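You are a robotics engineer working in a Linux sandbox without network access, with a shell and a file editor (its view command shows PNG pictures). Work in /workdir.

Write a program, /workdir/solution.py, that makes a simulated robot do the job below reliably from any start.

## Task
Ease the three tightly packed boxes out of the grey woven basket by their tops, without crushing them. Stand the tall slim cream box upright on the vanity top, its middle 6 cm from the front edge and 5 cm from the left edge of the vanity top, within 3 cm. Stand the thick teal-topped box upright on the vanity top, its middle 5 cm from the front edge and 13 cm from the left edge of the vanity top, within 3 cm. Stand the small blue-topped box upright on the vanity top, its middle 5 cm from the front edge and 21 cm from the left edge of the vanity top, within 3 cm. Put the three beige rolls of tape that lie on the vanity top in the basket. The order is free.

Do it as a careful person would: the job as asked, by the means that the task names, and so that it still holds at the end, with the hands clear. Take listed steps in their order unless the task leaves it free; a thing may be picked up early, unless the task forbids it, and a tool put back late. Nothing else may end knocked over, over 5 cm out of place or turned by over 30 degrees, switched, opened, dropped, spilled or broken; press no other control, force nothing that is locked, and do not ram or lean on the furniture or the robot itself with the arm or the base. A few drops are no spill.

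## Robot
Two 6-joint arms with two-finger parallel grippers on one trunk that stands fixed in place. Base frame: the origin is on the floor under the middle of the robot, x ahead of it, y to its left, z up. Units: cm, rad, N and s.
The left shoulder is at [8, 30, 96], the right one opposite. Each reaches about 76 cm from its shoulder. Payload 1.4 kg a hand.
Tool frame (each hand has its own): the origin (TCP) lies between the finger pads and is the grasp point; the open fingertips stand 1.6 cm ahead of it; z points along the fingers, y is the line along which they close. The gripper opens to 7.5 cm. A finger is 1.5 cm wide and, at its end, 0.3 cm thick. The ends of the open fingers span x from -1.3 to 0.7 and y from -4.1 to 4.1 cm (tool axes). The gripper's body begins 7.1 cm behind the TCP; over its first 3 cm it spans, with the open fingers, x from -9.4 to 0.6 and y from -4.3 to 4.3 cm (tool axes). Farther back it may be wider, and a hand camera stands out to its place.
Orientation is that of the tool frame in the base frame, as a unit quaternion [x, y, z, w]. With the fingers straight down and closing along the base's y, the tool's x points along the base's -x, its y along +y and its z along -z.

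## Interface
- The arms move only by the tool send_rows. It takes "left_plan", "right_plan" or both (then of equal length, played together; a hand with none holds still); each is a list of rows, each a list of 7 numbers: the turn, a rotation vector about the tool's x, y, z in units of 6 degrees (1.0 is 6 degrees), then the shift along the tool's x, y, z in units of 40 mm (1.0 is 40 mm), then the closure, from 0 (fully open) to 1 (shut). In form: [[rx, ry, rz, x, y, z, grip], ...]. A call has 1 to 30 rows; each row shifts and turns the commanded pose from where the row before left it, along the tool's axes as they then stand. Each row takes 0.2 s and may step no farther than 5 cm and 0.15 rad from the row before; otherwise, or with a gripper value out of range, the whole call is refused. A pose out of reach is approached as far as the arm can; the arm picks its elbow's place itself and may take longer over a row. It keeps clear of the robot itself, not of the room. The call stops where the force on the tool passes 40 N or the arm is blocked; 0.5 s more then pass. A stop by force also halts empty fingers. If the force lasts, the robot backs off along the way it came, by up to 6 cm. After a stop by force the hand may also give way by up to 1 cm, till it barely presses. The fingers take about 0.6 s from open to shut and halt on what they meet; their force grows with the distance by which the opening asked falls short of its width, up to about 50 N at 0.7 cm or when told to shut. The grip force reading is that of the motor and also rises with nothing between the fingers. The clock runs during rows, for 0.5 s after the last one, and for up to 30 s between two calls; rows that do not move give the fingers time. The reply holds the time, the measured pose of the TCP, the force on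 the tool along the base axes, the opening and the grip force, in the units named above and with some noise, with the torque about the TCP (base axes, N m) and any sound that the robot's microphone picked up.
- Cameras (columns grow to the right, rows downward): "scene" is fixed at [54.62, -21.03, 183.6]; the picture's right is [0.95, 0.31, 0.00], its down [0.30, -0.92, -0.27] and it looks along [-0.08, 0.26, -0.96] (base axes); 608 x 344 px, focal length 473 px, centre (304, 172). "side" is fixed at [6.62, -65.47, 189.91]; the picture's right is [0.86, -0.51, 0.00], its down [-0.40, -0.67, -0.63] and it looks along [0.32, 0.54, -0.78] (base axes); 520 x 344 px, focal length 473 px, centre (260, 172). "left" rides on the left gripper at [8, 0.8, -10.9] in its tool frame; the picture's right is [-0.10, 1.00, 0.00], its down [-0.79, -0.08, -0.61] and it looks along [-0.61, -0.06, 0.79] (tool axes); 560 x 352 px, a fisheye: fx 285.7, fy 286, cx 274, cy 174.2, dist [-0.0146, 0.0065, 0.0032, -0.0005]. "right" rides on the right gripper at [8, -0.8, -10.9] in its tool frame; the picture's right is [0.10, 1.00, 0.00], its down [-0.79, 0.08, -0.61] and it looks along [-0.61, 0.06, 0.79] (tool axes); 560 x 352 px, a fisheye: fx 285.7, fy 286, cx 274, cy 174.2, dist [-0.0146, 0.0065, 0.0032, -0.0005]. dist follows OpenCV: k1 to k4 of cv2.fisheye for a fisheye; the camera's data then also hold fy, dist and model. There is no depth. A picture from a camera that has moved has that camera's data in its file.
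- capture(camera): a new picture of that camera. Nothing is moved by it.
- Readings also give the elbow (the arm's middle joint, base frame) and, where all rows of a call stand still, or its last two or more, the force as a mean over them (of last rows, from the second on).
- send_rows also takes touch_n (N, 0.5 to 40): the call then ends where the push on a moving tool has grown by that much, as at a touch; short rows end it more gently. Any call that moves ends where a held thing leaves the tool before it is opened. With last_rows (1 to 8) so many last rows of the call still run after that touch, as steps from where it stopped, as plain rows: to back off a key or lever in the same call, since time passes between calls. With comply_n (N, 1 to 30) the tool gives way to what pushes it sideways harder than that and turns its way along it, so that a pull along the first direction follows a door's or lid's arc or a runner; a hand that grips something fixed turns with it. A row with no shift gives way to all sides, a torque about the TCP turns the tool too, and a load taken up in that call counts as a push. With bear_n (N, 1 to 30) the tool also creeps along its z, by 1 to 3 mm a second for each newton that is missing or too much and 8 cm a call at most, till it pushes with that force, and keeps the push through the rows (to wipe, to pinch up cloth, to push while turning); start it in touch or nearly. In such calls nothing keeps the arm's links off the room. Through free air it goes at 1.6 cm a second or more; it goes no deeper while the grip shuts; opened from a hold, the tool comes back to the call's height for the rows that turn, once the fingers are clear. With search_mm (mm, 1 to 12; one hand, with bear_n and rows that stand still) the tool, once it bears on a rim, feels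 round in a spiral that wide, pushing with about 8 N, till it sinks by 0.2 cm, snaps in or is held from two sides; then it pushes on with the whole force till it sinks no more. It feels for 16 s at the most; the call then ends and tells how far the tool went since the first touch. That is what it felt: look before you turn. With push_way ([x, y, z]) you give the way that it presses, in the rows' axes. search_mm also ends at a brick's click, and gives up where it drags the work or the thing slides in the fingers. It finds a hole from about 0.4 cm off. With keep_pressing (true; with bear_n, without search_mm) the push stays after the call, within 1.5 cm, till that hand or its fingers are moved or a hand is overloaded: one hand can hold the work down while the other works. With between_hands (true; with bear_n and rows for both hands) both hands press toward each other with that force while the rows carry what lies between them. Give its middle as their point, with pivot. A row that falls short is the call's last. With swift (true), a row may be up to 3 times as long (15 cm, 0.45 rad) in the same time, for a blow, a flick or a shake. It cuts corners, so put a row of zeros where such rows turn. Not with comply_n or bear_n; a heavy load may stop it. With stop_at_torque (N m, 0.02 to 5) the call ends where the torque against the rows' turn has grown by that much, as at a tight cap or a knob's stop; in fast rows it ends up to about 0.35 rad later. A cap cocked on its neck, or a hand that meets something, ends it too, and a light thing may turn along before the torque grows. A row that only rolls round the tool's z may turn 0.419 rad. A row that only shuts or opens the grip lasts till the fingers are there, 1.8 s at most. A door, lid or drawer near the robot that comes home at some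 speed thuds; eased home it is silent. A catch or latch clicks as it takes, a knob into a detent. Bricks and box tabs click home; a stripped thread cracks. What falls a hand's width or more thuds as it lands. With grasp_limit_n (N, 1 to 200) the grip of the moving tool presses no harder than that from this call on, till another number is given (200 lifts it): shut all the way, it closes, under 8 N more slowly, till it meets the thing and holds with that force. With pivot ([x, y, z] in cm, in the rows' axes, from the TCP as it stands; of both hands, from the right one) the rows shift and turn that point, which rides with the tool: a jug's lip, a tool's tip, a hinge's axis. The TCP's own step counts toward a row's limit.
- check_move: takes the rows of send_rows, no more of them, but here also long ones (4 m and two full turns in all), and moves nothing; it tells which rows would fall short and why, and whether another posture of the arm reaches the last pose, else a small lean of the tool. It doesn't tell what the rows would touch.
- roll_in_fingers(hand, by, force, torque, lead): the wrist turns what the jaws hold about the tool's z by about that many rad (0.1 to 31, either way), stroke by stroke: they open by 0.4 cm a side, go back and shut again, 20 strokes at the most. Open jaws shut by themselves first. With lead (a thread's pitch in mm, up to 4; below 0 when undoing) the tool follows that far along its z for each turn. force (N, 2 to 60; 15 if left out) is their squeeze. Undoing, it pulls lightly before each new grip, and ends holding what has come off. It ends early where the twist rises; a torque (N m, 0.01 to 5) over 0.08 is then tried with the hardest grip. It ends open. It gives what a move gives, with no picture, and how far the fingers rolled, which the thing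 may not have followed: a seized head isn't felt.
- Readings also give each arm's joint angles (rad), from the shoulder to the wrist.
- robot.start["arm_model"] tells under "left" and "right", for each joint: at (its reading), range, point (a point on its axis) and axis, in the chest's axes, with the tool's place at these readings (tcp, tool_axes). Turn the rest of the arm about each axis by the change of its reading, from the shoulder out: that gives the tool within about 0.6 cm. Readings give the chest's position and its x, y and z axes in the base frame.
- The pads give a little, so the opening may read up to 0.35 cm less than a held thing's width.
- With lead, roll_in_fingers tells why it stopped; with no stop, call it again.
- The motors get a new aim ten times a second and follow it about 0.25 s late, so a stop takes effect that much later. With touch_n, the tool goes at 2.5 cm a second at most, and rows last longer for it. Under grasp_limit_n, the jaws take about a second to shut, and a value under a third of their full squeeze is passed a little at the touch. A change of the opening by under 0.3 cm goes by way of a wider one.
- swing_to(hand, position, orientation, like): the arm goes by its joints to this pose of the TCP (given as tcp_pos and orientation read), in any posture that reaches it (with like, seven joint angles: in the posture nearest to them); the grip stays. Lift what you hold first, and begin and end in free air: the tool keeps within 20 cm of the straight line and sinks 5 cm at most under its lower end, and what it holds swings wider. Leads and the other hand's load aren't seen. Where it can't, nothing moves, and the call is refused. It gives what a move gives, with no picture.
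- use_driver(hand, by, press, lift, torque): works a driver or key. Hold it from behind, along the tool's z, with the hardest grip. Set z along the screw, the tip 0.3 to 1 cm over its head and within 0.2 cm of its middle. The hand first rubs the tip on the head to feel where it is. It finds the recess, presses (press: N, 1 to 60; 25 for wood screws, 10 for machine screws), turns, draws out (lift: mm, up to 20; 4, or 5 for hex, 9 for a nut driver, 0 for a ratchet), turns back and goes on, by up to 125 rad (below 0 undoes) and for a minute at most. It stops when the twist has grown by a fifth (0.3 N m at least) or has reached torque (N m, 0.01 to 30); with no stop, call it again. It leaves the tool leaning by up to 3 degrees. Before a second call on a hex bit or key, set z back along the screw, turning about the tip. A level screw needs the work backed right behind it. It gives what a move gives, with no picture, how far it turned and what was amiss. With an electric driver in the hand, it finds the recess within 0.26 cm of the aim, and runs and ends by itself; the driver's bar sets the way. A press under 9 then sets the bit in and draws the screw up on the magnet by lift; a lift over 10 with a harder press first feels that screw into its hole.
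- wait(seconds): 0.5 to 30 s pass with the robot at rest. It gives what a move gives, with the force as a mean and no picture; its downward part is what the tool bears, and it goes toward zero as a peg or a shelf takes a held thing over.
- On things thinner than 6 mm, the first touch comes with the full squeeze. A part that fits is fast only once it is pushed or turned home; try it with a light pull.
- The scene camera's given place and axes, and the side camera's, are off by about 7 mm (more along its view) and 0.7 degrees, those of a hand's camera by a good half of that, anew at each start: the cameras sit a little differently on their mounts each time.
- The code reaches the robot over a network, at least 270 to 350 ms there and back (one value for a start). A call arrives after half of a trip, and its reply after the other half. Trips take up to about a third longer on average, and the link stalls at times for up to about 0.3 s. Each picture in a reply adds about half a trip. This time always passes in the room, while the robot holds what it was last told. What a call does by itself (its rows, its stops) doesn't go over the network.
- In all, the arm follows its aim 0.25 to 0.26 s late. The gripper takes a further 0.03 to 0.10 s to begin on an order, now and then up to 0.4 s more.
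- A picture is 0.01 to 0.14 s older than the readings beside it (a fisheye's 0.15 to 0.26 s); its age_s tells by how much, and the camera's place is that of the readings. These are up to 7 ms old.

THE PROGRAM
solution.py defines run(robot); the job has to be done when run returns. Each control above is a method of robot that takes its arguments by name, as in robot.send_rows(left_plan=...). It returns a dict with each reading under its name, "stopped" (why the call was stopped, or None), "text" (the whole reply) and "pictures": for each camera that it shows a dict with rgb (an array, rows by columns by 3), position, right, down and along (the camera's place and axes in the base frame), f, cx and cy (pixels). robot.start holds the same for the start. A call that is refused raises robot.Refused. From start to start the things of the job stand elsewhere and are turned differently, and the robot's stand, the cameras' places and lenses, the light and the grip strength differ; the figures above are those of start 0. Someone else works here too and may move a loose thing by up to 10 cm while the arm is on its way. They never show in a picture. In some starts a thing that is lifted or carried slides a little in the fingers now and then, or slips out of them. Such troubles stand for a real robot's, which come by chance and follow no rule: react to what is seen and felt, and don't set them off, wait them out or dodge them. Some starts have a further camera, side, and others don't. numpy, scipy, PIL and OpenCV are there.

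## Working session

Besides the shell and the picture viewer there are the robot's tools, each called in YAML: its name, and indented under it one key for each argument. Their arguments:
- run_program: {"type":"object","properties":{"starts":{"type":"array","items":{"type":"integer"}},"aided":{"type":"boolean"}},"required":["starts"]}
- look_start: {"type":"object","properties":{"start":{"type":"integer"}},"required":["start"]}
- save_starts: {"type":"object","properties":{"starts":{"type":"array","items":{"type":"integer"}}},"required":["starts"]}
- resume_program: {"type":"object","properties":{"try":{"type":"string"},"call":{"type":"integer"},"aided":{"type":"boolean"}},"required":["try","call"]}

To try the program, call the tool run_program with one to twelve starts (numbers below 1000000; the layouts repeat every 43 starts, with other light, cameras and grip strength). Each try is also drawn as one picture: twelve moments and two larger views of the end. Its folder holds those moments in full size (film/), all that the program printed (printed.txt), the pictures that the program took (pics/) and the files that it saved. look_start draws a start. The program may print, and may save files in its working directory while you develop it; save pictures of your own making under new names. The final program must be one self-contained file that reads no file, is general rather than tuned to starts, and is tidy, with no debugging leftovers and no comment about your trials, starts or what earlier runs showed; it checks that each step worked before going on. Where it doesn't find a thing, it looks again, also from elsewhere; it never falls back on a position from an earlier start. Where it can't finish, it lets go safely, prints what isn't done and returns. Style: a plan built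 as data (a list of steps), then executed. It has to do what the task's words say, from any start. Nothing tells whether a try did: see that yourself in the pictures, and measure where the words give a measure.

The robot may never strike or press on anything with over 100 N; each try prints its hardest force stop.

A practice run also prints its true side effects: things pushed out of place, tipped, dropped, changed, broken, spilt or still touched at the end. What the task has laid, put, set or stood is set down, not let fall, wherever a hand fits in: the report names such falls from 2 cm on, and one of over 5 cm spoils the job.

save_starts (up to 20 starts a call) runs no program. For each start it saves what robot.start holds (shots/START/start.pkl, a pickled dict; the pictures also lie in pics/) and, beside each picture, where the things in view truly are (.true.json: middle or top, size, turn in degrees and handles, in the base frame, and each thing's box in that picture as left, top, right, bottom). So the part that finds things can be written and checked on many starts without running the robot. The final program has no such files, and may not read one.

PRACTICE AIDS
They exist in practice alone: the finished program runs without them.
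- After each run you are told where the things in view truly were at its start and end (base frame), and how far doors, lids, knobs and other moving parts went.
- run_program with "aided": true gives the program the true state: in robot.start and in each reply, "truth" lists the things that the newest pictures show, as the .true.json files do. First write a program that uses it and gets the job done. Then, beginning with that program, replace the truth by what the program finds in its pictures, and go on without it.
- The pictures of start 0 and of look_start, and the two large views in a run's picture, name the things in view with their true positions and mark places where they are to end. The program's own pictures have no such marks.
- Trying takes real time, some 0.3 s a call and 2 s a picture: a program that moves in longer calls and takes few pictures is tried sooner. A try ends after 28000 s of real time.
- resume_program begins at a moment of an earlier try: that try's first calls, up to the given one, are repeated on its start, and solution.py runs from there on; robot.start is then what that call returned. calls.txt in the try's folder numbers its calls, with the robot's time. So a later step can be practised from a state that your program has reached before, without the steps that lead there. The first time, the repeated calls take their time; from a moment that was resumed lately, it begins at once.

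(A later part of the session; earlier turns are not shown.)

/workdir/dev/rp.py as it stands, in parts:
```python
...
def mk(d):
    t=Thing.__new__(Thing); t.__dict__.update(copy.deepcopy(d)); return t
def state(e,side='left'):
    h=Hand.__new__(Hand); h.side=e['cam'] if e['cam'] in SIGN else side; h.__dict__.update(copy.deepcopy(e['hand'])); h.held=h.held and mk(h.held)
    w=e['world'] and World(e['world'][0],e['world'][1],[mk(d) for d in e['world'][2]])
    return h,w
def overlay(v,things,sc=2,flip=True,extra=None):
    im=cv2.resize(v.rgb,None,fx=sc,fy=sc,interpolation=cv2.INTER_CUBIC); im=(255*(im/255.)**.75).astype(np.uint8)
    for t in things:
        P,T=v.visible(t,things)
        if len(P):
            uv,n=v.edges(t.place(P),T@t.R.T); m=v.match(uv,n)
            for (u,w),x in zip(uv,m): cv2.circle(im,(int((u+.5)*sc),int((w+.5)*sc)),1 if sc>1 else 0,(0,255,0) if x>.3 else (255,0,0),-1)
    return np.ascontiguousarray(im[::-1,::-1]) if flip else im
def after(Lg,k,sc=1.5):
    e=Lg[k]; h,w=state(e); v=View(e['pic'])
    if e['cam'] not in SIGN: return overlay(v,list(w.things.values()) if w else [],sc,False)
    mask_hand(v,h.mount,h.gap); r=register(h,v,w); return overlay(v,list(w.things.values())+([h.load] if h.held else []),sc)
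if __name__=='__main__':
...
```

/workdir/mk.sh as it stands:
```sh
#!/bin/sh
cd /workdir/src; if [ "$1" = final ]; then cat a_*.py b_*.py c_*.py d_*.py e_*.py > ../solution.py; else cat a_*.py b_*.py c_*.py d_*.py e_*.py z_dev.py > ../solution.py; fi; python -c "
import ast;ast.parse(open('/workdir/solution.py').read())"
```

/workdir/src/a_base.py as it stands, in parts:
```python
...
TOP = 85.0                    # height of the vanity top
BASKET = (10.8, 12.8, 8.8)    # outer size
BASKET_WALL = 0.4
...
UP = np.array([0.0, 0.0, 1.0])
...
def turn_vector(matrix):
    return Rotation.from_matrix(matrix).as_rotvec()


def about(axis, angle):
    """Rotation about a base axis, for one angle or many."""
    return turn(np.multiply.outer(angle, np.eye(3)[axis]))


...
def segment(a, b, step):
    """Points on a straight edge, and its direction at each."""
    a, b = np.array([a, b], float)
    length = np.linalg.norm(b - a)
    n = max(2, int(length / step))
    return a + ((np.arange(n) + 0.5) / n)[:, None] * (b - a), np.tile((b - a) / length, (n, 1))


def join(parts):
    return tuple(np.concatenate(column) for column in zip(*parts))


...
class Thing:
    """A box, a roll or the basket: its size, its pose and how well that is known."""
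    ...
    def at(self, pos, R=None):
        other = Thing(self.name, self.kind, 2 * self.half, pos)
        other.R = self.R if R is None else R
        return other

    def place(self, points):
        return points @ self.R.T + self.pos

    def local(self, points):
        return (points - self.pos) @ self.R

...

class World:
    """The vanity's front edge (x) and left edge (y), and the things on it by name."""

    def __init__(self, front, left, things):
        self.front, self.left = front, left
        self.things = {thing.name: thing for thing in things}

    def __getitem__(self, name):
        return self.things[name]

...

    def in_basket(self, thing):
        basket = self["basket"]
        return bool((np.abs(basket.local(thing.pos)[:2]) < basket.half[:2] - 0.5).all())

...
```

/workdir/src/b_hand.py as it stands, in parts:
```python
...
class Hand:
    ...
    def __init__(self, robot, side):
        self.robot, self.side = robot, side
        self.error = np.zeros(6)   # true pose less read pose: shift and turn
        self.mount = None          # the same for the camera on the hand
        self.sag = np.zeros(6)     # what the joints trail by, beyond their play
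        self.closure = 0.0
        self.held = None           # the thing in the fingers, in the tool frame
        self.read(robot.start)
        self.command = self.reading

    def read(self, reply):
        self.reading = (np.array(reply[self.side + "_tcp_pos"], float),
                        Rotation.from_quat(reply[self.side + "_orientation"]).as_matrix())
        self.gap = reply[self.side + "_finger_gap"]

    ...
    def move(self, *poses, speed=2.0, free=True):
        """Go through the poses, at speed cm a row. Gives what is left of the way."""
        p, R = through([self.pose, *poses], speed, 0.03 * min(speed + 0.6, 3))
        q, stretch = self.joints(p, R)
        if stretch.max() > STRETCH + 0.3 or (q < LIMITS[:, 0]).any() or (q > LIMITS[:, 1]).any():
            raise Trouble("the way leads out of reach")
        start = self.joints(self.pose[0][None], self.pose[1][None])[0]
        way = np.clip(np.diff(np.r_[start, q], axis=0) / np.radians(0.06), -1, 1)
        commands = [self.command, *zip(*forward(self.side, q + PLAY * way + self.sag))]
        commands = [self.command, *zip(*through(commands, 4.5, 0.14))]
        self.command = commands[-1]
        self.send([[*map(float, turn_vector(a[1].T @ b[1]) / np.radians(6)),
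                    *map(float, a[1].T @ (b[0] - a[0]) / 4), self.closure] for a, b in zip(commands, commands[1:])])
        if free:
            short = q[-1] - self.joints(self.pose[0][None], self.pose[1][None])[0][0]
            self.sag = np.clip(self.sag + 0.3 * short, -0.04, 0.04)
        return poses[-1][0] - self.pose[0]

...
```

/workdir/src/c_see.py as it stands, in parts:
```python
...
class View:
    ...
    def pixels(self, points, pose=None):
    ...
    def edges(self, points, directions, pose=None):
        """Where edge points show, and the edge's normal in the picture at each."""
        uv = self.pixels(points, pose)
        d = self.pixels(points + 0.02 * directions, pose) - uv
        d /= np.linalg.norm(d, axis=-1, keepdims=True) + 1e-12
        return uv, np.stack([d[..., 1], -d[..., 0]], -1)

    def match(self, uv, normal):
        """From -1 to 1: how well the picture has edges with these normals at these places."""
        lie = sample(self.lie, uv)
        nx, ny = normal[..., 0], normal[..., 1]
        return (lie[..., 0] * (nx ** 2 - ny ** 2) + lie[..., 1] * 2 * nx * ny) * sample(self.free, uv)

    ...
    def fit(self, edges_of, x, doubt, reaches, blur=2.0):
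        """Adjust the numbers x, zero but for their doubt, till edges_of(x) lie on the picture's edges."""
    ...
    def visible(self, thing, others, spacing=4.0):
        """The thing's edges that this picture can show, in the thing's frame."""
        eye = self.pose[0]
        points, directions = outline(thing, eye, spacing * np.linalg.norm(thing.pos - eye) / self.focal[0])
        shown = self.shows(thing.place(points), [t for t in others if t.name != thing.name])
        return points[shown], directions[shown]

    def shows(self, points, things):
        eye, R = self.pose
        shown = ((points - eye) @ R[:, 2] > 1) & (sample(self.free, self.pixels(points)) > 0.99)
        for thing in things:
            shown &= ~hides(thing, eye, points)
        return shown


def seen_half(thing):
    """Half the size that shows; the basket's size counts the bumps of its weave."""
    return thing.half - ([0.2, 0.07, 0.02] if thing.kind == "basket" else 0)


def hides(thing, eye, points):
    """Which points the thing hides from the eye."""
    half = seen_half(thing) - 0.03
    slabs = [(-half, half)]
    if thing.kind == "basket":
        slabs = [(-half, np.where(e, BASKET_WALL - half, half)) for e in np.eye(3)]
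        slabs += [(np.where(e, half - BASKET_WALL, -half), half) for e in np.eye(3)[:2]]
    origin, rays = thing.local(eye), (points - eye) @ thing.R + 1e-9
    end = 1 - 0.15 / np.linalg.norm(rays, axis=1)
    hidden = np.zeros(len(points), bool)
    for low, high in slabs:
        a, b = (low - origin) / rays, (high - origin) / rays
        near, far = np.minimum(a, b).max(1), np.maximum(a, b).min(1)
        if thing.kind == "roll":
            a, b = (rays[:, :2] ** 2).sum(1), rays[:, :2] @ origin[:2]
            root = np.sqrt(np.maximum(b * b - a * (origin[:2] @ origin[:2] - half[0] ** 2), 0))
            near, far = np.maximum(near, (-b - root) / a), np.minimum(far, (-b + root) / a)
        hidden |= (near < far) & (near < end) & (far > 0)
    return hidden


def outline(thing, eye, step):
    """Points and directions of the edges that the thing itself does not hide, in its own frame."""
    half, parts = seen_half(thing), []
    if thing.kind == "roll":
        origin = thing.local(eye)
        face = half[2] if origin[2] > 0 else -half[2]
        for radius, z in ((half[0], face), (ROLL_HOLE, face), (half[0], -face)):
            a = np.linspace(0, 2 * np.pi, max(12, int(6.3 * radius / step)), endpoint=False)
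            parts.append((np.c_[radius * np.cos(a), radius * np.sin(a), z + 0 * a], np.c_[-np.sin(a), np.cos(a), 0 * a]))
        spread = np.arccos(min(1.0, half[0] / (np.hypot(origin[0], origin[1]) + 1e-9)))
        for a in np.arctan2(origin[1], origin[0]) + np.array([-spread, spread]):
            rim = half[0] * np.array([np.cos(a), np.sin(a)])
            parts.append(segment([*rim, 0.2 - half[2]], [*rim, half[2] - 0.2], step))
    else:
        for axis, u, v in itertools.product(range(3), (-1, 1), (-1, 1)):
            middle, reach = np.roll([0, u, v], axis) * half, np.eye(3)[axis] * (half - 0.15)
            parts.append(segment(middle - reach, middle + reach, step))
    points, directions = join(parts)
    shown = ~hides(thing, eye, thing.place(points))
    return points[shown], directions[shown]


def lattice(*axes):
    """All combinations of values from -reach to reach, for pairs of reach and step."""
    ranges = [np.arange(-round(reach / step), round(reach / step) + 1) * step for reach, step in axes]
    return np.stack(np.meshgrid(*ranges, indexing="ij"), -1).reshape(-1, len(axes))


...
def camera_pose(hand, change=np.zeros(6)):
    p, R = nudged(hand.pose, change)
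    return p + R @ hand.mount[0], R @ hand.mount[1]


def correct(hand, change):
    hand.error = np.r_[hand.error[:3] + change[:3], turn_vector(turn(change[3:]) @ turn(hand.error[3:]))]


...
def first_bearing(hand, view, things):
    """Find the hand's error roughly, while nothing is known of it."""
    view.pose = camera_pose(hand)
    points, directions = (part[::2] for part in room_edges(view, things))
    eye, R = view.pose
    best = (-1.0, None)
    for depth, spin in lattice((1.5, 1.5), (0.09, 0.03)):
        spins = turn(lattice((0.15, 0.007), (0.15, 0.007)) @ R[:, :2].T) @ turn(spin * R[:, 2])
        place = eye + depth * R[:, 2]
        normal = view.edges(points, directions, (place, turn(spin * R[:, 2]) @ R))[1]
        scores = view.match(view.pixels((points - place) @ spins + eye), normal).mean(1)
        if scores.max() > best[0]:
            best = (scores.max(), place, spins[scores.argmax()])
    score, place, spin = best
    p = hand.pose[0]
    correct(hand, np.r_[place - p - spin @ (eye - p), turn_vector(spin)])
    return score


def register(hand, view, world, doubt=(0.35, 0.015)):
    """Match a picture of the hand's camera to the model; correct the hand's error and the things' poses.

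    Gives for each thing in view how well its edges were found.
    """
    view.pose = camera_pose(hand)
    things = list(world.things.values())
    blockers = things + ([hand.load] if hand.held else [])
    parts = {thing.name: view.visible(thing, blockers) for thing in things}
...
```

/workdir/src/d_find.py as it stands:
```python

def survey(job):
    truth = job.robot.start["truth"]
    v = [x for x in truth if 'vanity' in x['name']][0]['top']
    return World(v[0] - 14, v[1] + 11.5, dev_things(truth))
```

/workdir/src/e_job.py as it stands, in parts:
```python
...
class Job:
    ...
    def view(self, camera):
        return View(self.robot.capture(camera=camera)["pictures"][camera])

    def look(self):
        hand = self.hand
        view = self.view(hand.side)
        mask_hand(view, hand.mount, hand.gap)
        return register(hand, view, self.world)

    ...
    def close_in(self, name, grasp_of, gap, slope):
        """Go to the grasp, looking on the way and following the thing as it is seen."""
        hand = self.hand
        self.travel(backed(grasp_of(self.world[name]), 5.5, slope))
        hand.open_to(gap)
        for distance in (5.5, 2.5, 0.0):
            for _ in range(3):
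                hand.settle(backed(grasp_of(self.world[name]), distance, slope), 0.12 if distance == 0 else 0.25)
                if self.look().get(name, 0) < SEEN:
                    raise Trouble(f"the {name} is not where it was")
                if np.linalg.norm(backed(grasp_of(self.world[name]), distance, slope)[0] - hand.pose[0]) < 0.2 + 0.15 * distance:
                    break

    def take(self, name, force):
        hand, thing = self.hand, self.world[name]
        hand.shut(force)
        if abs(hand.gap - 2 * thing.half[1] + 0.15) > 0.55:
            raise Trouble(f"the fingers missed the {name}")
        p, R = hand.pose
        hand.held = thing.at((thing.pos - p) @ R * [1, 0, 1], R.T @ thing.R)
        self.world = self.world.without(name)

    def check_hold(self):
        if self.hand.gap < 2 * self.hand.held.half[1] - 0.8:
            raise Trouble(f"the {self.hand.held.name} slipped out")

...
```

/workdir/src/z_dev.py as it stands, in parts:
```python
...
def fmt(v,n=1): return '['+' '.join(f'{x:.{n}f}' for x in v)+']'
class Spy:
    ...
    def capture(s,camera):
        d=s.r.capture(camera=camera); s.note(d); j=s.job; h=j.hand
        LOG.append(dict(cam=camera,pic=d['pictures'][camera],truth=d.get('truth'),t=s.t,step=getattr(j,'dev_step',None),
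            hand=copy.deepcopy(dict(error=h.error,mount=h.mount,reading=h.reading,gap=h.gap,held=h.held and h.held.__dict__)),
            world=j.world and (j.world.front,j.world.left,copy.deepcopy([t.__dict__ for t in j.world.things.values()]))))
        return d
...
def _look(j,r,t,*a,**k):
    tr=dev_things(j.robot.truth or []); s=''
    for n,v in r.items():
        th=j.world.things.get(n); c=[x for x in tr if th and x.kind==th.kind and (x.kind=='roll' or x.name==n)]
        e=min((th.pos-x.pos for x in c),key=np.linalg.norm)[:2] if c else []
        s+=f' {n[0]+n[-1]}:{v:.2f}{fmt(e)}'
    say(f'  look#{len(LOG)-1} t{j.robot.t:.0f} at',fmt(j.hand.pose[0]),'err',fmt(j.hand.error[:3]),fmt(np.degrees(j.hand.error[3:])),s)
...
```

View /tmp/m.png

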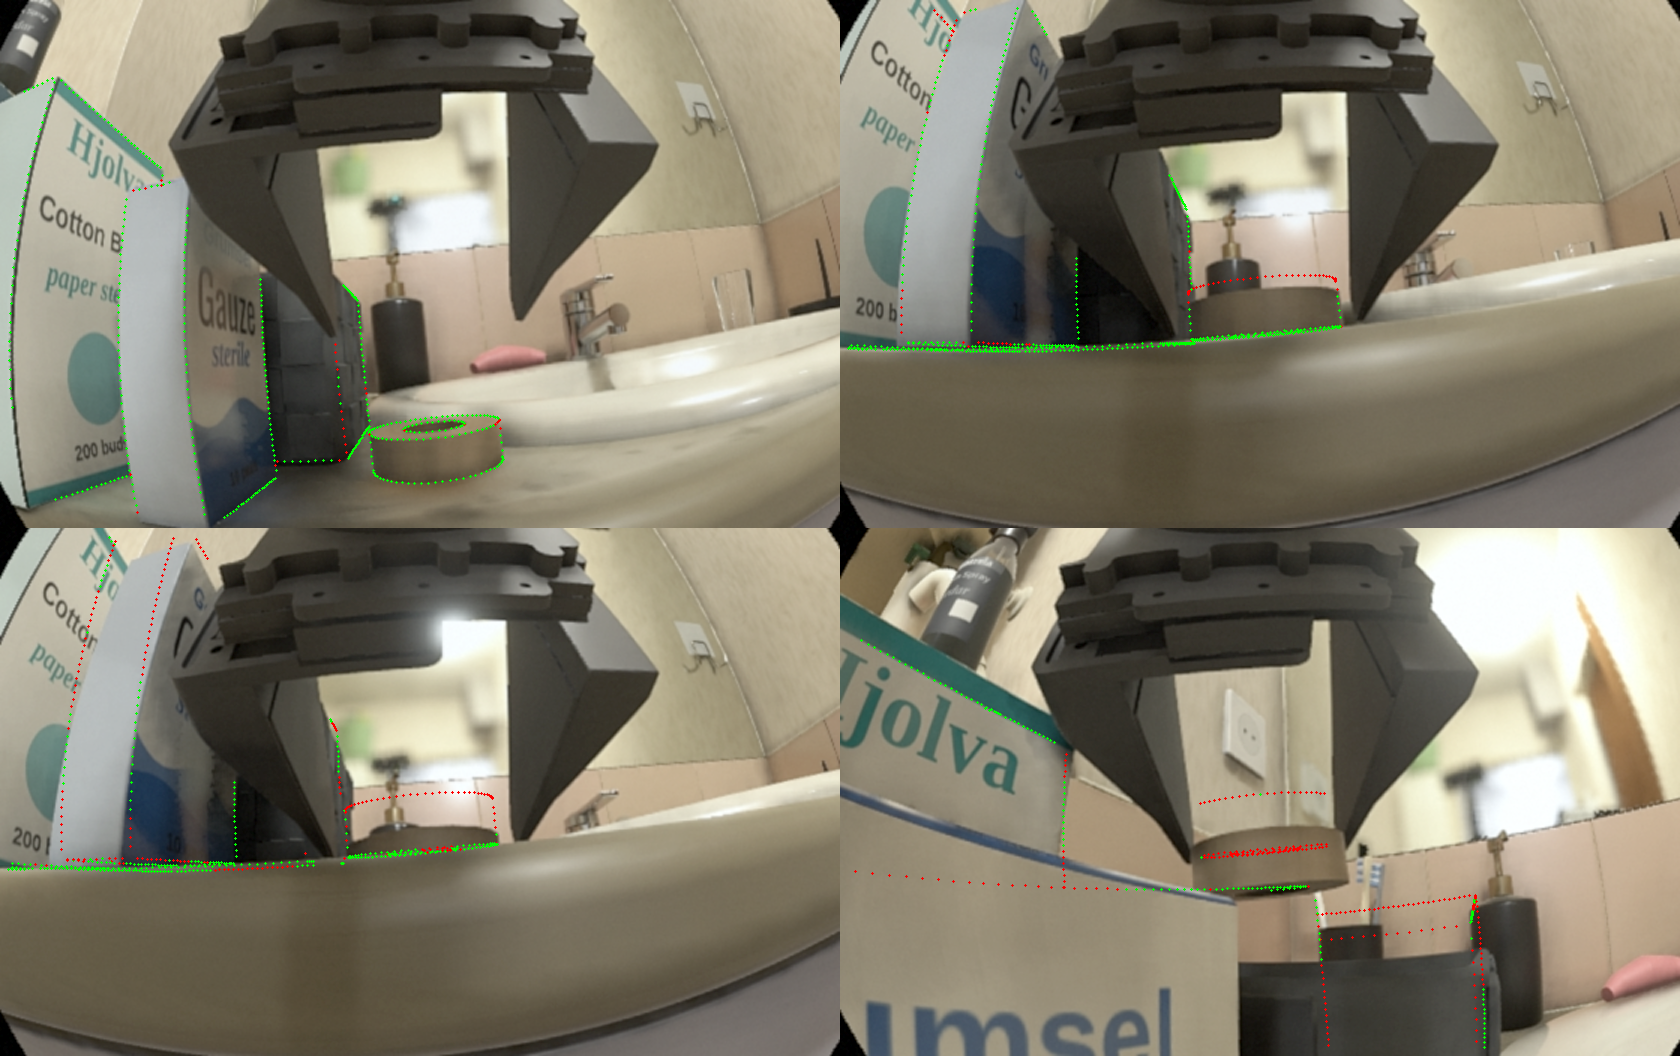

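```bash
cd /workdir/src && python - <<'E'
s=open('c_see.py').read()
# thinning + vanity occlusion
s=s.replace('''        shown = self.shows(thing.place(points), [t for t in others if t.name != thing.name])
        return points[shown], directions[shown]
''','''        shown = self.shows(thing.place(points), [t for t in others if t.name != thing.name])
        points, directions = points[shown], directions[shown]
        apart = np.sort(np.unique(np.rint(self.pixels(thing.place(points)) / (0.6 * spacing)), axis=0, return_index=True)[1])
        return points[apart], directions[apart]
''')
s=s.replace('''    half = seen_half(thing) - 0.03
    slabs''','''    half = seen_half(thing) - 0.03
    if thing.kind == "vanity" and eye[2] < TOP + 0.8:
        half = half + 0.35 * UP
    slabs''')
s=s.replace('''        hidden |= (near < far) & (near < end) & (far > 0)''','''        hidden |= (near < far) & (near < end) & (far > 0)''')
s=s.replace('''    half, parts = seen_half(thing), []
    if thing.kind == "roll":''','''    half, parts = seen_half(thing), []
    if thing.kind == "vanity":
        return vanity_outline(thing, eye, step)
    if thing.kind == "roll":''')
s=s.replace('''def lattice(''','''def vanity_outline(vanity, eye, step):
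    """The rounded front edge's outline against what lies below it, and the joint with the wall."""
    x, y, z = vanity.half
    axis = np.array([NOSE - x, z - NOSE])
    to_eye = vanity.local(eye)[::2] - axis
    grazing = np.arctan2(to_eye[1], to_eye[0]) + np.arccos(min(1.0, NOSE / np.linalg.norm(to_eye)))
    nose = axis + NOSE * np.array([np.cos(grazing), np.sin(grazing)])
    step = min(step, 0.6)
    return join([segment([nose[0], y - 50, nose[1]], [nose[0], y - 2, nose[1]], step),
                 segment([2 - x, y - WALL_JOINT, z], [30 - x, y - WALL_JOINT, z], step)])


def lattice(''')
a=s.index('def register(')
s=s[:a]+'''def register(hand, view, world, target=None, doubt=(0.35, 0.012)):
    """Match a picture of the hand's camera to the model; correct the hand's error and the things' poses.

    Gives for each thing in view how well its edges were found.
    """
    last, hand.error = hand.error, hand.usual_error
    view.pose = camera_pose(hand, last - hand.error)
    things = [*world.things.values(), world.vanity]
    blockers = things + ([hand.load] if hand.held else [])
    parts = {thing.name: view.visible(thing, blockers, 4 if thing.kind != "vanity" else 10) for thing in things}
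    things = [thing for thing in things if len(parts[thing.name][0]) >= 12]
    if all(thing.kind == "vanity" for thing in things):
        hand.error = last
        return {}

    def edges_of(x):
        moved = [t.at(t.pos + [dx, dy, 0], about(2, dyaw) @ t.R) for t, (dx, dy, dyaw) in zip(things, x[6:].reshape(-1, 3))]
        points, directions = join([(t.place(parts[t.name][0]), parts[t.name][1] @ t.R.T) for t in moved])
        return view.edges(points, directions, camera_pose(hand, x[:6]))

    x = np.r_[last - hand.error, np.zeros(3 * len(things))]
    points = np.concatenate([thing.place(parts[thing.name][0]) for thing in things])[::2]
    shifts = lattice((1.0, 0.1), (1.0, 0.1), (0.6, 0.3)) @ view.pose[1].T
    scores = view.match(view.pixels(points - shifts[:, None]), edges_of(x)[1][::2]).mean(1)
    x[:3] += shifts[np.argmax(scores - 0.08 * ((x[:3] + shifts) ** 2).sum(1))]
    pose = camera_pose(hand, x[:6])
    doubts = [doubt[0]] * 3 + [doubt[1]] * 3
    for i, thing in enumerate(things):
        points, directions = parts[thing.name]
        if len(points) >= 30 and (thing.name == target or thing.doubt > 0.4):
            shifts = np.c_[lattice((1.5, 0.1), (1.5, 0.1)), np.zeros(31 * 31)]
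            far = np.linalg.norm(shifts, axis=1)
            normal = view.edges(thing.place(points), directions @ thing.R.T, pose)[1]
            scores = view.match(view.pixels(thing.place(points) + shifts[:, None], pose), normal).mean(1) - 0.05 * far
            if scores.max() > max(0.3, scores[far < 0.15].max() + 0.05):
                x[6 + 3 * i:8 + 3 * i] = shifts[scores.argmax(), :2]
                thing.doubt = max(thing.doubt, 1.5 * far[scores.argmax()])
        doubts += [thing.doubt, thing.doubt, 1e-4 if thing.kind in ("roll", "vanity") else 0.1 * thing.doubt]
    x, left = view.fit(edges_of, x, doubts, (6, 4, 3, 2, 2))
    counts = np.cumsum([len(parts[thing.name][0]) for thing in things])[:-1]
    found = np.split(view.match(*edges_of(x)), counts)
    scores = {thing.name: part.sum() / (len(part) + 8) for thing, part in zip(things, found)}
    if np.concatenate(found).mean() < 0.3:
        hand.error = last
        return dict.fromkeys(scores, 0.0)
    for thing, (dx, dy, dyaw), spread in zip(things, x[6:].reshape(-1, 3), left[6:].reshape(-1, 3)):
        if scores[thing.name] > 0.3:
            thing.pos, thing.R = thing.pos + [dx, dy, 0], about(2, dyaw) @ thing.R
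            thing.doubt = max(0.15, spread[:2].max())
    correct(hand, x[:6])
    hand.sightings += 1
    hand.usual_error = hand.usual_error + (hand.error - hand.usual_error) / min(hand.sightings, 5)
    view.pose = camera_pose(hand)
    return scores

'''
s=s.replace('''    correct(hand, np.r_[place - p - spin @ (eye - p), turn_vector(spin)])
''','''    correct(hand, np.r_[place - p - spin @ (eye - p), turn_vector(spin)])
    hand.usual_error = hand.error
''')
open('c_see.py','w').write(s)
s=open('a_base.py').read()
s=s.replace('''BASKET = (''','''NOSE = 1.5                    # radius of its rounded front edge
WALL_JOINT = 0.75             # how far the wall's tiles stand over its left edge
BASKET = (''')
a=s.index('    """The vanity\'s front edge (x)'); b=s.index('    def in_basket')
s=s[:a]+'''    """The vanity top, and the things on it by name."""

    def __init__(self, vanity, things):
        self.vanity = vanity
        self.things = {thing.name: thing for thing in things}

    @property
    def front(self):
        return self.vanity.pos[0] - self.vanity.half[0]

    @property
    def left(self):
        return self.vanity.pos[1] + self.vanity.half[1]

    def __getitem__(self, name):
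        return self.things[name]

    def without(self, *names):
        return World(self.vanity, [t for t in self.things.values() if t.name not in names])

    def including(self, thing):
        return World(self.vanity, [*self.things.values(), thing])

'''+s[b:]
s=s.replace('''class World:''','''def vanity_at(front, left):
    return Thing("vanity", "vanity", (50, 100, 2 * NOSE), (front + 25, left - 50, TOP - NOSE))


class World:''')
open('a_base.py','w').write(s)
s=open('b_hand.py').read()
s=s.replace('''        self.mount = None          # the same for the camera on the hand
''','''        self.usual_error = self.error
        self.sightings = 0
        self.mount = None          # the camera's true pose in the tool frame
''')
s=s.replace("self.sag + 0.3 * short","self.sag + (0.3 if np.abs(short).max() < 0.01 else 0.6) * short")
open('b_hand.py','w').write(s)
s=open('e_job.py').read()
s=s.replace("def look(self):","def look(self, target=None):").replace("return register(hand, view, self.world)","return register(hand, view, self.world, target)").replace("self.look().get(name, 0)","self.look(name).get(name, 0)")
s=s.replace("        self.world = self.world.without(name)\n","""        self.world = self.world.without(name)
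        for other in self.world.things.values():
            if thing.kind == "box" and self.world.in_basket(other):
                other.doubt = 0.6
""")
open('e_job.py','w').write(s)
s=open('d_find.py').read().replace("World(v[0] - 14, v[1] + 11.5, ","World(vanity_at(v[0] - 14, v[1] + 11.5), "); open('d_find.py','w').write(s)
s=open('z_dev.py').read().replace("dict(error=h.error,","dict(error=h.error,usual_error=h.usual_error,sightings=h.sightings,")
s=s.replace("s+=f' {n[0]+n[-1]}:{v:.2f}{fmt(e)}'","s+=f' {n[0]+n[-1]}:{v:.2f}'+(fmt(e) if len(e) and np.abs(e).max()>.25 else '')")
open('z_dev.py','w').write(s)
s=open('../dev/rp.py').read().replace("World(e['world'][0],e['world'][1],","World(vanity_at(*e['world'][:2]),").replace("h.held=h.held and mk(h.held)","h.held=h.held and mk(h.held)\n    if not hasattr(h,'usual_error'): h.usual_error=h.error; h.sightings=5").replace("return overlay(v,list(w.things.values())+(","return overlay(v,[w.vanity]+list(w.things.values())+(")
open('../dev/rp.py','w').write(s)
E
../mk.sh; cd ../dev; python rp.py 012_start2 1 7 13 19 24 26 30 31 33
```

```text
(no output)
```

View /tmp/m.png

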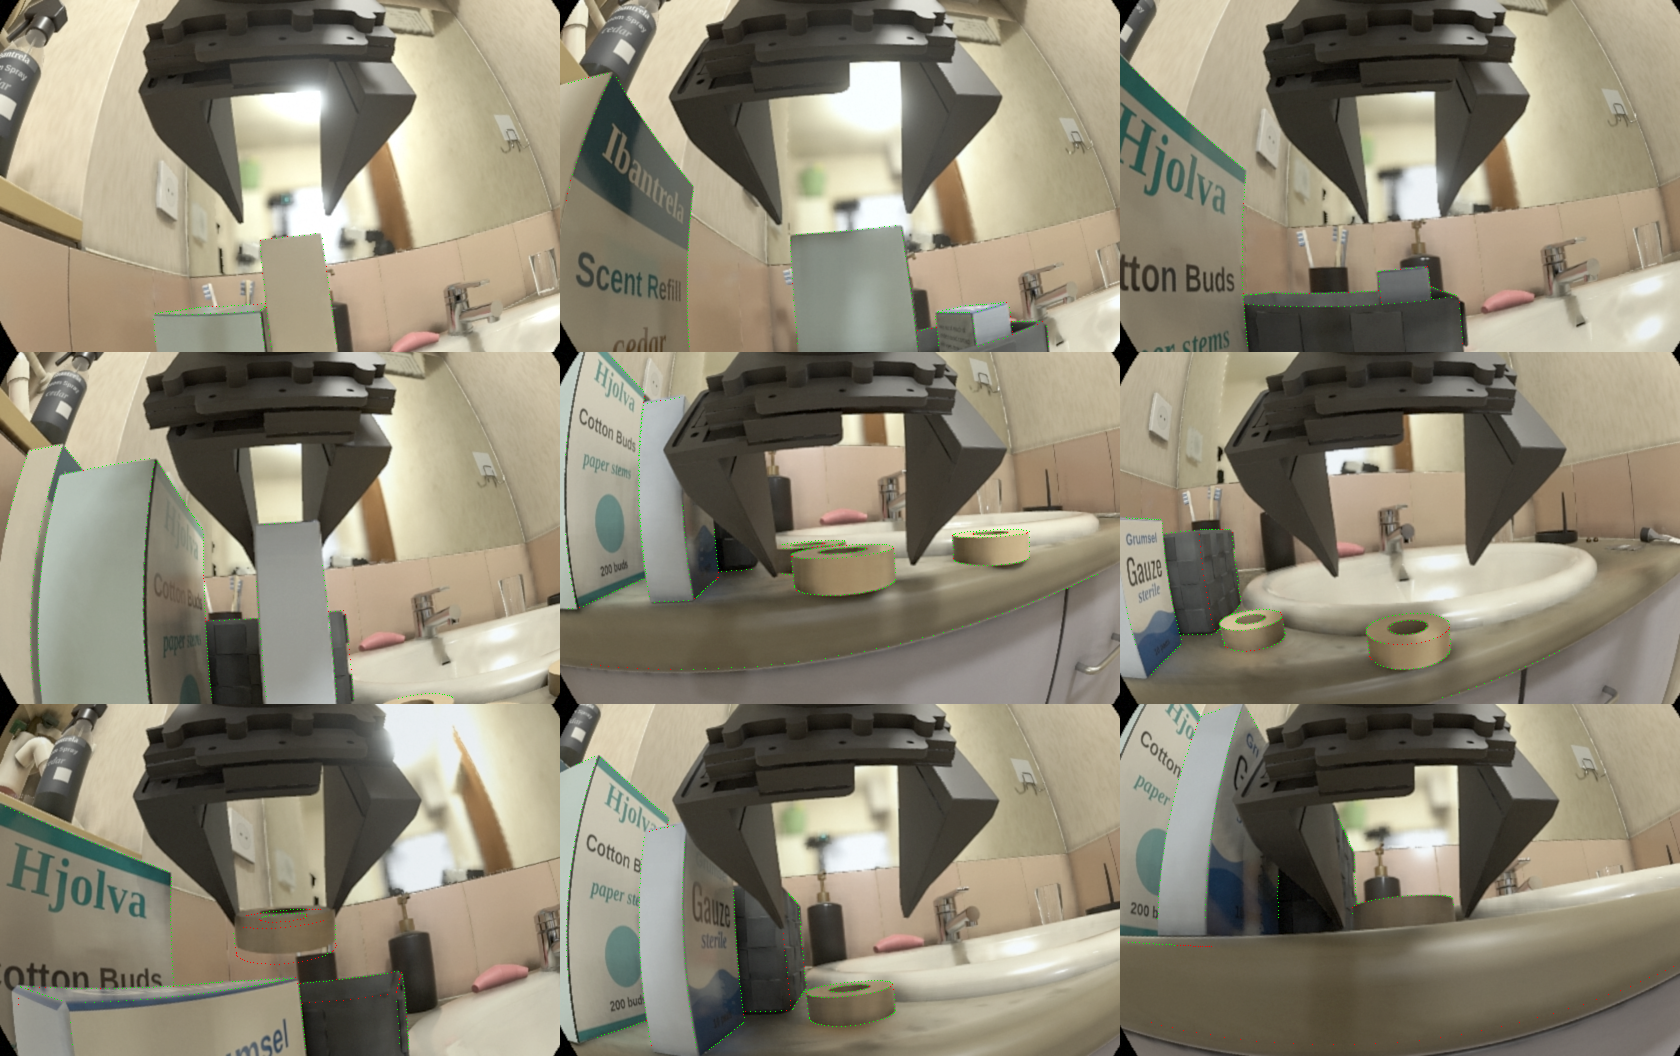

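```bash
cd /workdir; cat mk.sh; wc -l src/*; cat src/a_base.py
```

```text
#!/bin/sh
cd /workdir/src; if [ "$1" = final ]; then cat a_*.py b_*.py c_*.py d_*.py e_*.py > ../solution.py; else cat a_*.py b_*.py c_*.py d_*.py e_*.py z_dev.py > ../solution.py; fi; python -c "
import ast;ast.parse(open('/workdir/solution.py').read())"
  266 src/a_base.py
  185 src/b_hand.py
  306 src/c_see.py
    6 src/d_find.py
  205 src/e_job.py
   80 src/z_dev.py
 1048 total
"""Unpack three boxes from a basket on a vanity top and put three rolls of tape in it.

The fixed cameras give a model of the scene. The left hand does the work: before each
close move its own camera is matched to that model, which tells where the fingers truly are.
Lengths are in cm and angles in rad, but for the hand's heading and tilt (degrees).
"""
import itertools

import cv2
import numpy as np
from scipy.spatial.transform import Rotation

TOP = 85.0                    # height of the vanity top
NOSE = 1.5                    # radius of its rounded front edge
WALL_JOINT = 0.75             # how far the wall's tiles stand over its left edge
BASKET = (10.8, 12.8, 8.8)    # outer size
BASKET_WALL = 0.4
ROLL = (5.16, 5.16, 1.6)
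ROLL_HOLE = 1.21              # radius
BOXES = {"cream": (8.8, 3.0, 18.2), "teal": (9.0, 5.3, 14.8), "blue": (6.2, 2.4, 9.8)}
ROLLS = ("roll 1", "roll 2", "roll 3")
UP = np.array([0.0, 0.0, 1.0])


class Trouble(Exception):
    """A step did not work out."""


# ---------------------------------------------------------------- geometry

def turn(vector):
    return Rotation.from_rotvec(vector).as_matrix()


def turn_vector(matrix):
    return Rotation.from_matrix(matrix).as_rotvec()


def about(axis, angle):
    """Rotation about a base axis, for one angle or many."""
    return turn(np.multiply.outer(angle, np.eye(3)[axis]))


def nearest_rotation(columns):
    u, _, vt = np.linalg.svd(np.array(columns, float).T)
    return u @ vt


def aim(heading, tilt):
    """Tool orientation with level jaws, the fingers tilted from straight down toward the heading."""
    return about(2, np.radians(heading)) @ about(1, -np.radians(tilt)) @ np.diag([-1.0, 1.0, -1.0])


def patch(a, b, c, d, step):
    """Points on the four-sided face that spans from edge a-b to edge c-d."""
    a, b, c, d = np.array([a, b, c, d], float)
    m = int(max(np.linalg.norm(b - a), np.linalg.norm(d - c)) / step) + 2
    n = int(max(np.linalg.norm(c - a), np.linalg.norm(d - b)) / step) + 2
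    return np.linspace(np.linspace(a, b, m), np.linspace(c, d, m), n).reshape(-1, 3)


def segment(a, b, step):
    """Points on a straight edge, and its direction at each."""
    a, b = np.array([a, b], float)
    length = np.linalg.norm(b - a)
    n = max(2, int(length / step))
    return a + ((np.arange(n) + 0.5) / n)[:, None] * (b - a), np.tile((b - a) / length, (n, 1))


def join(parts):
    return tuple(np.concatenate(column) for column in zip(*parts))


def box_distance(points, half):
    d = np.abs(points) - half
    return np.sqrt((np.maximum(d, 0) ** 2).sum(-1)) + np.minimum(d.max(-1), 0)


def between(a, b, step=1.0, angle=0.08):
    """Poses on the straight way from pose a to pose b, without a."""
    spin = turn_vector(b[1] @ a[1].T)
    n = int(max(np.linalg.norm(b[0] - a[0]) / step, np.linalg.norm(spin) / angle)) + 1
    s = np.arange(1, n + 1)[:, None] / n
    return a[0] + s * (b[0] - a[0]), turn(s * spin) @ a[1]


def through(poses, step=1.0, angle=0.08):
    return join([between(a, b, step, angle) for a, b in zip(poses, poses[1:])])


def shifted(pose, by):
    return pose[0] + by, pose[1]


class Thing:
    """A box, a roll or the basket: its size, its pose and how well that is known."""

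    def __init__(self, name, kind, size, pos, yaw=0.0):
        self.name, self.kind = name, kind
        self.half = np.array(size, float) / 2
        self.pos, self.R = np.array(pos, float), about(2, yaw)
        self.doubt = 0.3

    @property
    def yaw(self):
        return np.arctan2(self.R[1, 0], self.R[0, 0])

    @property
    def top(self):
        return self.pos[2] + np.abs(self.R[2]) @ self.half

    def at(self, pos, R=None):
        other = Thing(self.name, self.kind, 2 * self.half, pos)
        other.R = self.R if R is None else R
        return other

    def place(self, points):
        return points @ self.R.T + self.pos

    def local(self, points):
        return (points - self.pos) @ self.R

    def distance(self, points):
        q = self.local(points)
        if self.kind == "roll":
            return box_distance(np.stack([np.hypot(q[..., 0], q[..., 1]), q[..., 2]], -1), self.half[1:])
        outside = box_distance(q, self.half)
        if self.kind == "box":
            return outside
        hollow = self.half + [-BASKET_WALL, -BASKET_WALL, 20]
        return np.maximum(outside, -box_distance(q - (20 + BASKET_WALL) * UP, hollow))

    def skin(self):
        """Points on its sides, in its own frame."""
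        n = 20 if self.kind == "roll" else 4
        a = (np.arange(n + 1) + 0.5) * 2 * np.pi / n
        ring = np.c_[np.cos(a), np.sin(a), np.ones(n + 1)] * self.half
        if self.kind != "roll":
            ring[:, :2] *= np.sqrt(2)
        flip = np.array([1, 1, -1])
        return np.concatenate([patch(p, q, p * flip, q * flip, 1.5) for p, q in zip(ring, ring[1:])])


def vanity_at(front, left):
    return Thing("vanity", "vanity", (50, 100, 2 * NOSE), (front + 25, left - 50, TOP - NOSE))


class World:
    """The vanity top, and the things on it by name."""

    def __init__(self, vanity, things):
        self.vanity = vanity
        self.things = {thing.name: thing for thing in things}

    @property
    def front(self):
        return self.vanity.pos[0] - self.vanity.half[0]

    @property
    def left(self):
        return self.vanity.pos[1] + self.vanity.half[1]

    def __getitem__(self, name):
        return self.things[name]

    def without(self, *names):
        return World(self.vanity, [t for t in self.things.values() if t.name not in names])

    def including(self, thing):
        return World(self.vanity, [*self.things.values(), thing])

    def in_basket(self, thing):
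        basket = self["basket"]
        return bool((np.abs(basket.local(thing.pos)[:2]) < basket.half[:2] - 0.5).all())

    def distances(self, points):
        """For the fixed parts and each thing: its kind and its distance from the points."""
        q = points - [self.front, self.left, TOP]
        yield "top", box_distance(q - [50, 0, -50], np.array([50, 200, 50]))
        yield "wall", np.minimum(box_distance(q - [48, 49.2, -27.2], np.full(3, 50)),
                                 box_distance(q - [53, 50.3, 0], np.array([50, 50, 45])))
        oval = np.hypot((q[..., 0] - 26.5) / 23.5, (q[..., 1] + 49.7) / 26.7)
        yield "basin", np.hypot(np.maximum((oval - 1) * 25 + 1.8, 0), np.maximum(q[..., 2], 0)) - 1.9
        for thing in self.things.values():
            packed = thing.kind == "box" and self.in_basket(thing)
            yield "packed" if packed else thing.kind, thing.distance(points)


# ---------------------------------------------------------------- the arm's build

SIGN = {"left": 1, "right": -1}
JOINTS = [0, 1, 3, 4, 5, 6]   # the readings that belong to real joints
UPPER_ARM, FOREARM, FOREARM_BEND = 26.4, np.hypot(24.5, 6.0), np.arctan2(6.0, 24.5)
WRIST_LINK, WRIST_TO_TCP = 7.4, np.array([4.4, 0.0, 16.63])
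WRIST_AXES = np.array([[0, 0, 1.0], [0, 1, 0], [-1, 0, 0]])
LIMITS = np.array([[-2.58, 3.01], [-1.53, 2.05], [0.04, 3.05], [-1.53, 1.53], [0.04, 3.10], [-2.05, 2.05]])
STRETCH = 51.2                # from shoulder to wrist, with the elbow still a little bent
TIP = np.array([0.72, 0.0, 1.6])   # the fingertips' lower corner in the tool frame
OPEN = 7.5


def shoulder(side):
    return np.array([6.0, 30.0 * SIGN[side], 96.0])


def inverse(side, p, R):
    """Joint angles for many tool poses, and how far each stretches the arm."""
    sign = SIGN[side]
    wrist = p - R @ WRIST_TO_TCP - shoulder(side)
    swing = np.arctan2(wrist[:, 1], wrist[:, 0])
    local = about(2, -swing) @ R
    yaw = np.arcsin(np.clip(local[:, 1, 2], -1, 1))
    pitch = np.arctan2(-local[:, 2, 2], local[:, 0, 2])
    r = np.hypot(wrist[:, 0], wrist[:, 1]) - 2 - WRIST_LINK * np.cos(pitch)
    h = wrist[:, 2] + WRIST_LINK * np.sin(pitch)
    stretch = np.hypot(r, h)
    bend = np.arccos(np.clip((stretch ** 2 - UPPER_ARM ** 2 - FOREARM ** 2) / (2 * UPPER_ARM * FOREARM), -1, 1))
    lean = np.arctan2(r, h) - np.arctan2(FOREARM * np.sin(bend), UPPER_ARM + FOREARM * np.cos(bend))
    elbow = bend + FOREARM_BEND
    rest = (about(1, pitch) @ about(2, yaw) @ WRIST_AXES).transpose(0, 2, 1) @ local
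    roll = np.arctan2(rest[:, 1, 0], rest[:, 0, 0])
    q = [-sign * swing, lean, elbow, pitch - lean - elbow + np.pi / 2, np.pi / 2 + sign * yaw, -sign * roll]
    return np.stack(q, 1), stretch


def forward(side, q):
    """Tool poses for many sets of joint angles."""
    sign = SIGN[side]
    fore = q[:, 1] + q[:, 2] - FOREARM_BEND
    pitch = q[:, 1] + q[:, 2] + q[:, 3] - np.pi / 2
    r = 2 + UPPER_ARM * np.sin(q[:, 1]) + FOREARM * np.sin(fore) + WRIST_LINK * np.cos(pitch)
    h = UPPER_ARM * np.cos(q[:, 1]) + FOREARM * np.cos(fore) - WRIST_LINK * np.sin(pitch)
    swing = -sign * q[:, 0]
    R = (about(2, swing) @ about(1, pitch) @ about(2, sign * (q[:, 4] - np.pi / 2))
         @ WRIST_AXES @ about(2, -sign * q[:, 5]))
    return shoulder(side) + np.c_[r * np.cos(swing), r * np.sin(swing), h] + R @ WRIST_TO_TCP, R


def finger_points():
    """One finger's surface, its pad at y = 0. Sections: z, upper x, thickness below and above."""
    sections = [(1.6, -0.75, 0.3, 0.3), (-1.45, -2.8, 0.62, 0.4), (-5.2, -5.3, 2.3, 0.5), (-7.1, -6.0, 2.3, 2.0)]
    rings = [[(0.72, 0, z), (0.72, low, z), (x, high, z), (x, 0, z)] for z, x, low, high in sections]
    faces = [patch(a[i], a[i - 1], b[i], b[i - 1], 1.0) for a, b in zip(rings, rings[1:]) for i in range(4)]
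    return np.unique(np.concatenate(faces).round(2), axis=0)


def body_balls():
    """The gripper's body, motor, wrist and camera as balls: x, y, z and radius."""
    faces = [patch((0.65, -4.3, -7.1), (0.65, 4.3, -7.1), (0.65, -4.3, -10), (0.65, 4.3, -10), 1.5),
             patch((0.65, -4.3, -7.1), (0.65, 4.3, -7.1), (-9.4, -4.3, -7.1), (-9.4, 4.3, -7.1), 2.2)]
    faces += [patch((0.65, y, -7.1), (-9.4, y, -7.1), (0.65, y, -10), (-9.4, y, -10), 1.7) for y in (-4.3, 4.3)]
    plate = np.concatenate(faces)
    return np.concatenate([np.c_[plate, np.zeros(len(plate))],
                           [[-4.4, 0, z, 3.4] for z in (-12, -14.5, -17, -20)],
                           [[x, 0.4, -12.5, 1.0] for x in np.arange(-1, 8, 1.2)],
                           [[8.7, 0.8, -11.9, 1.7]]])


FINGER, BODY = finger_points(), body_balls()


def hand_balls(side, gap):
    finger = FINGER + [0, gap / 2, 0]
    fingers = np.r_[finger, finger * [1, -1, 1]]
    return np.r_[np.c_[fingers, np.zeros(len(fingers))], BODY * [1, SIGN[side], 1, 1]]
```

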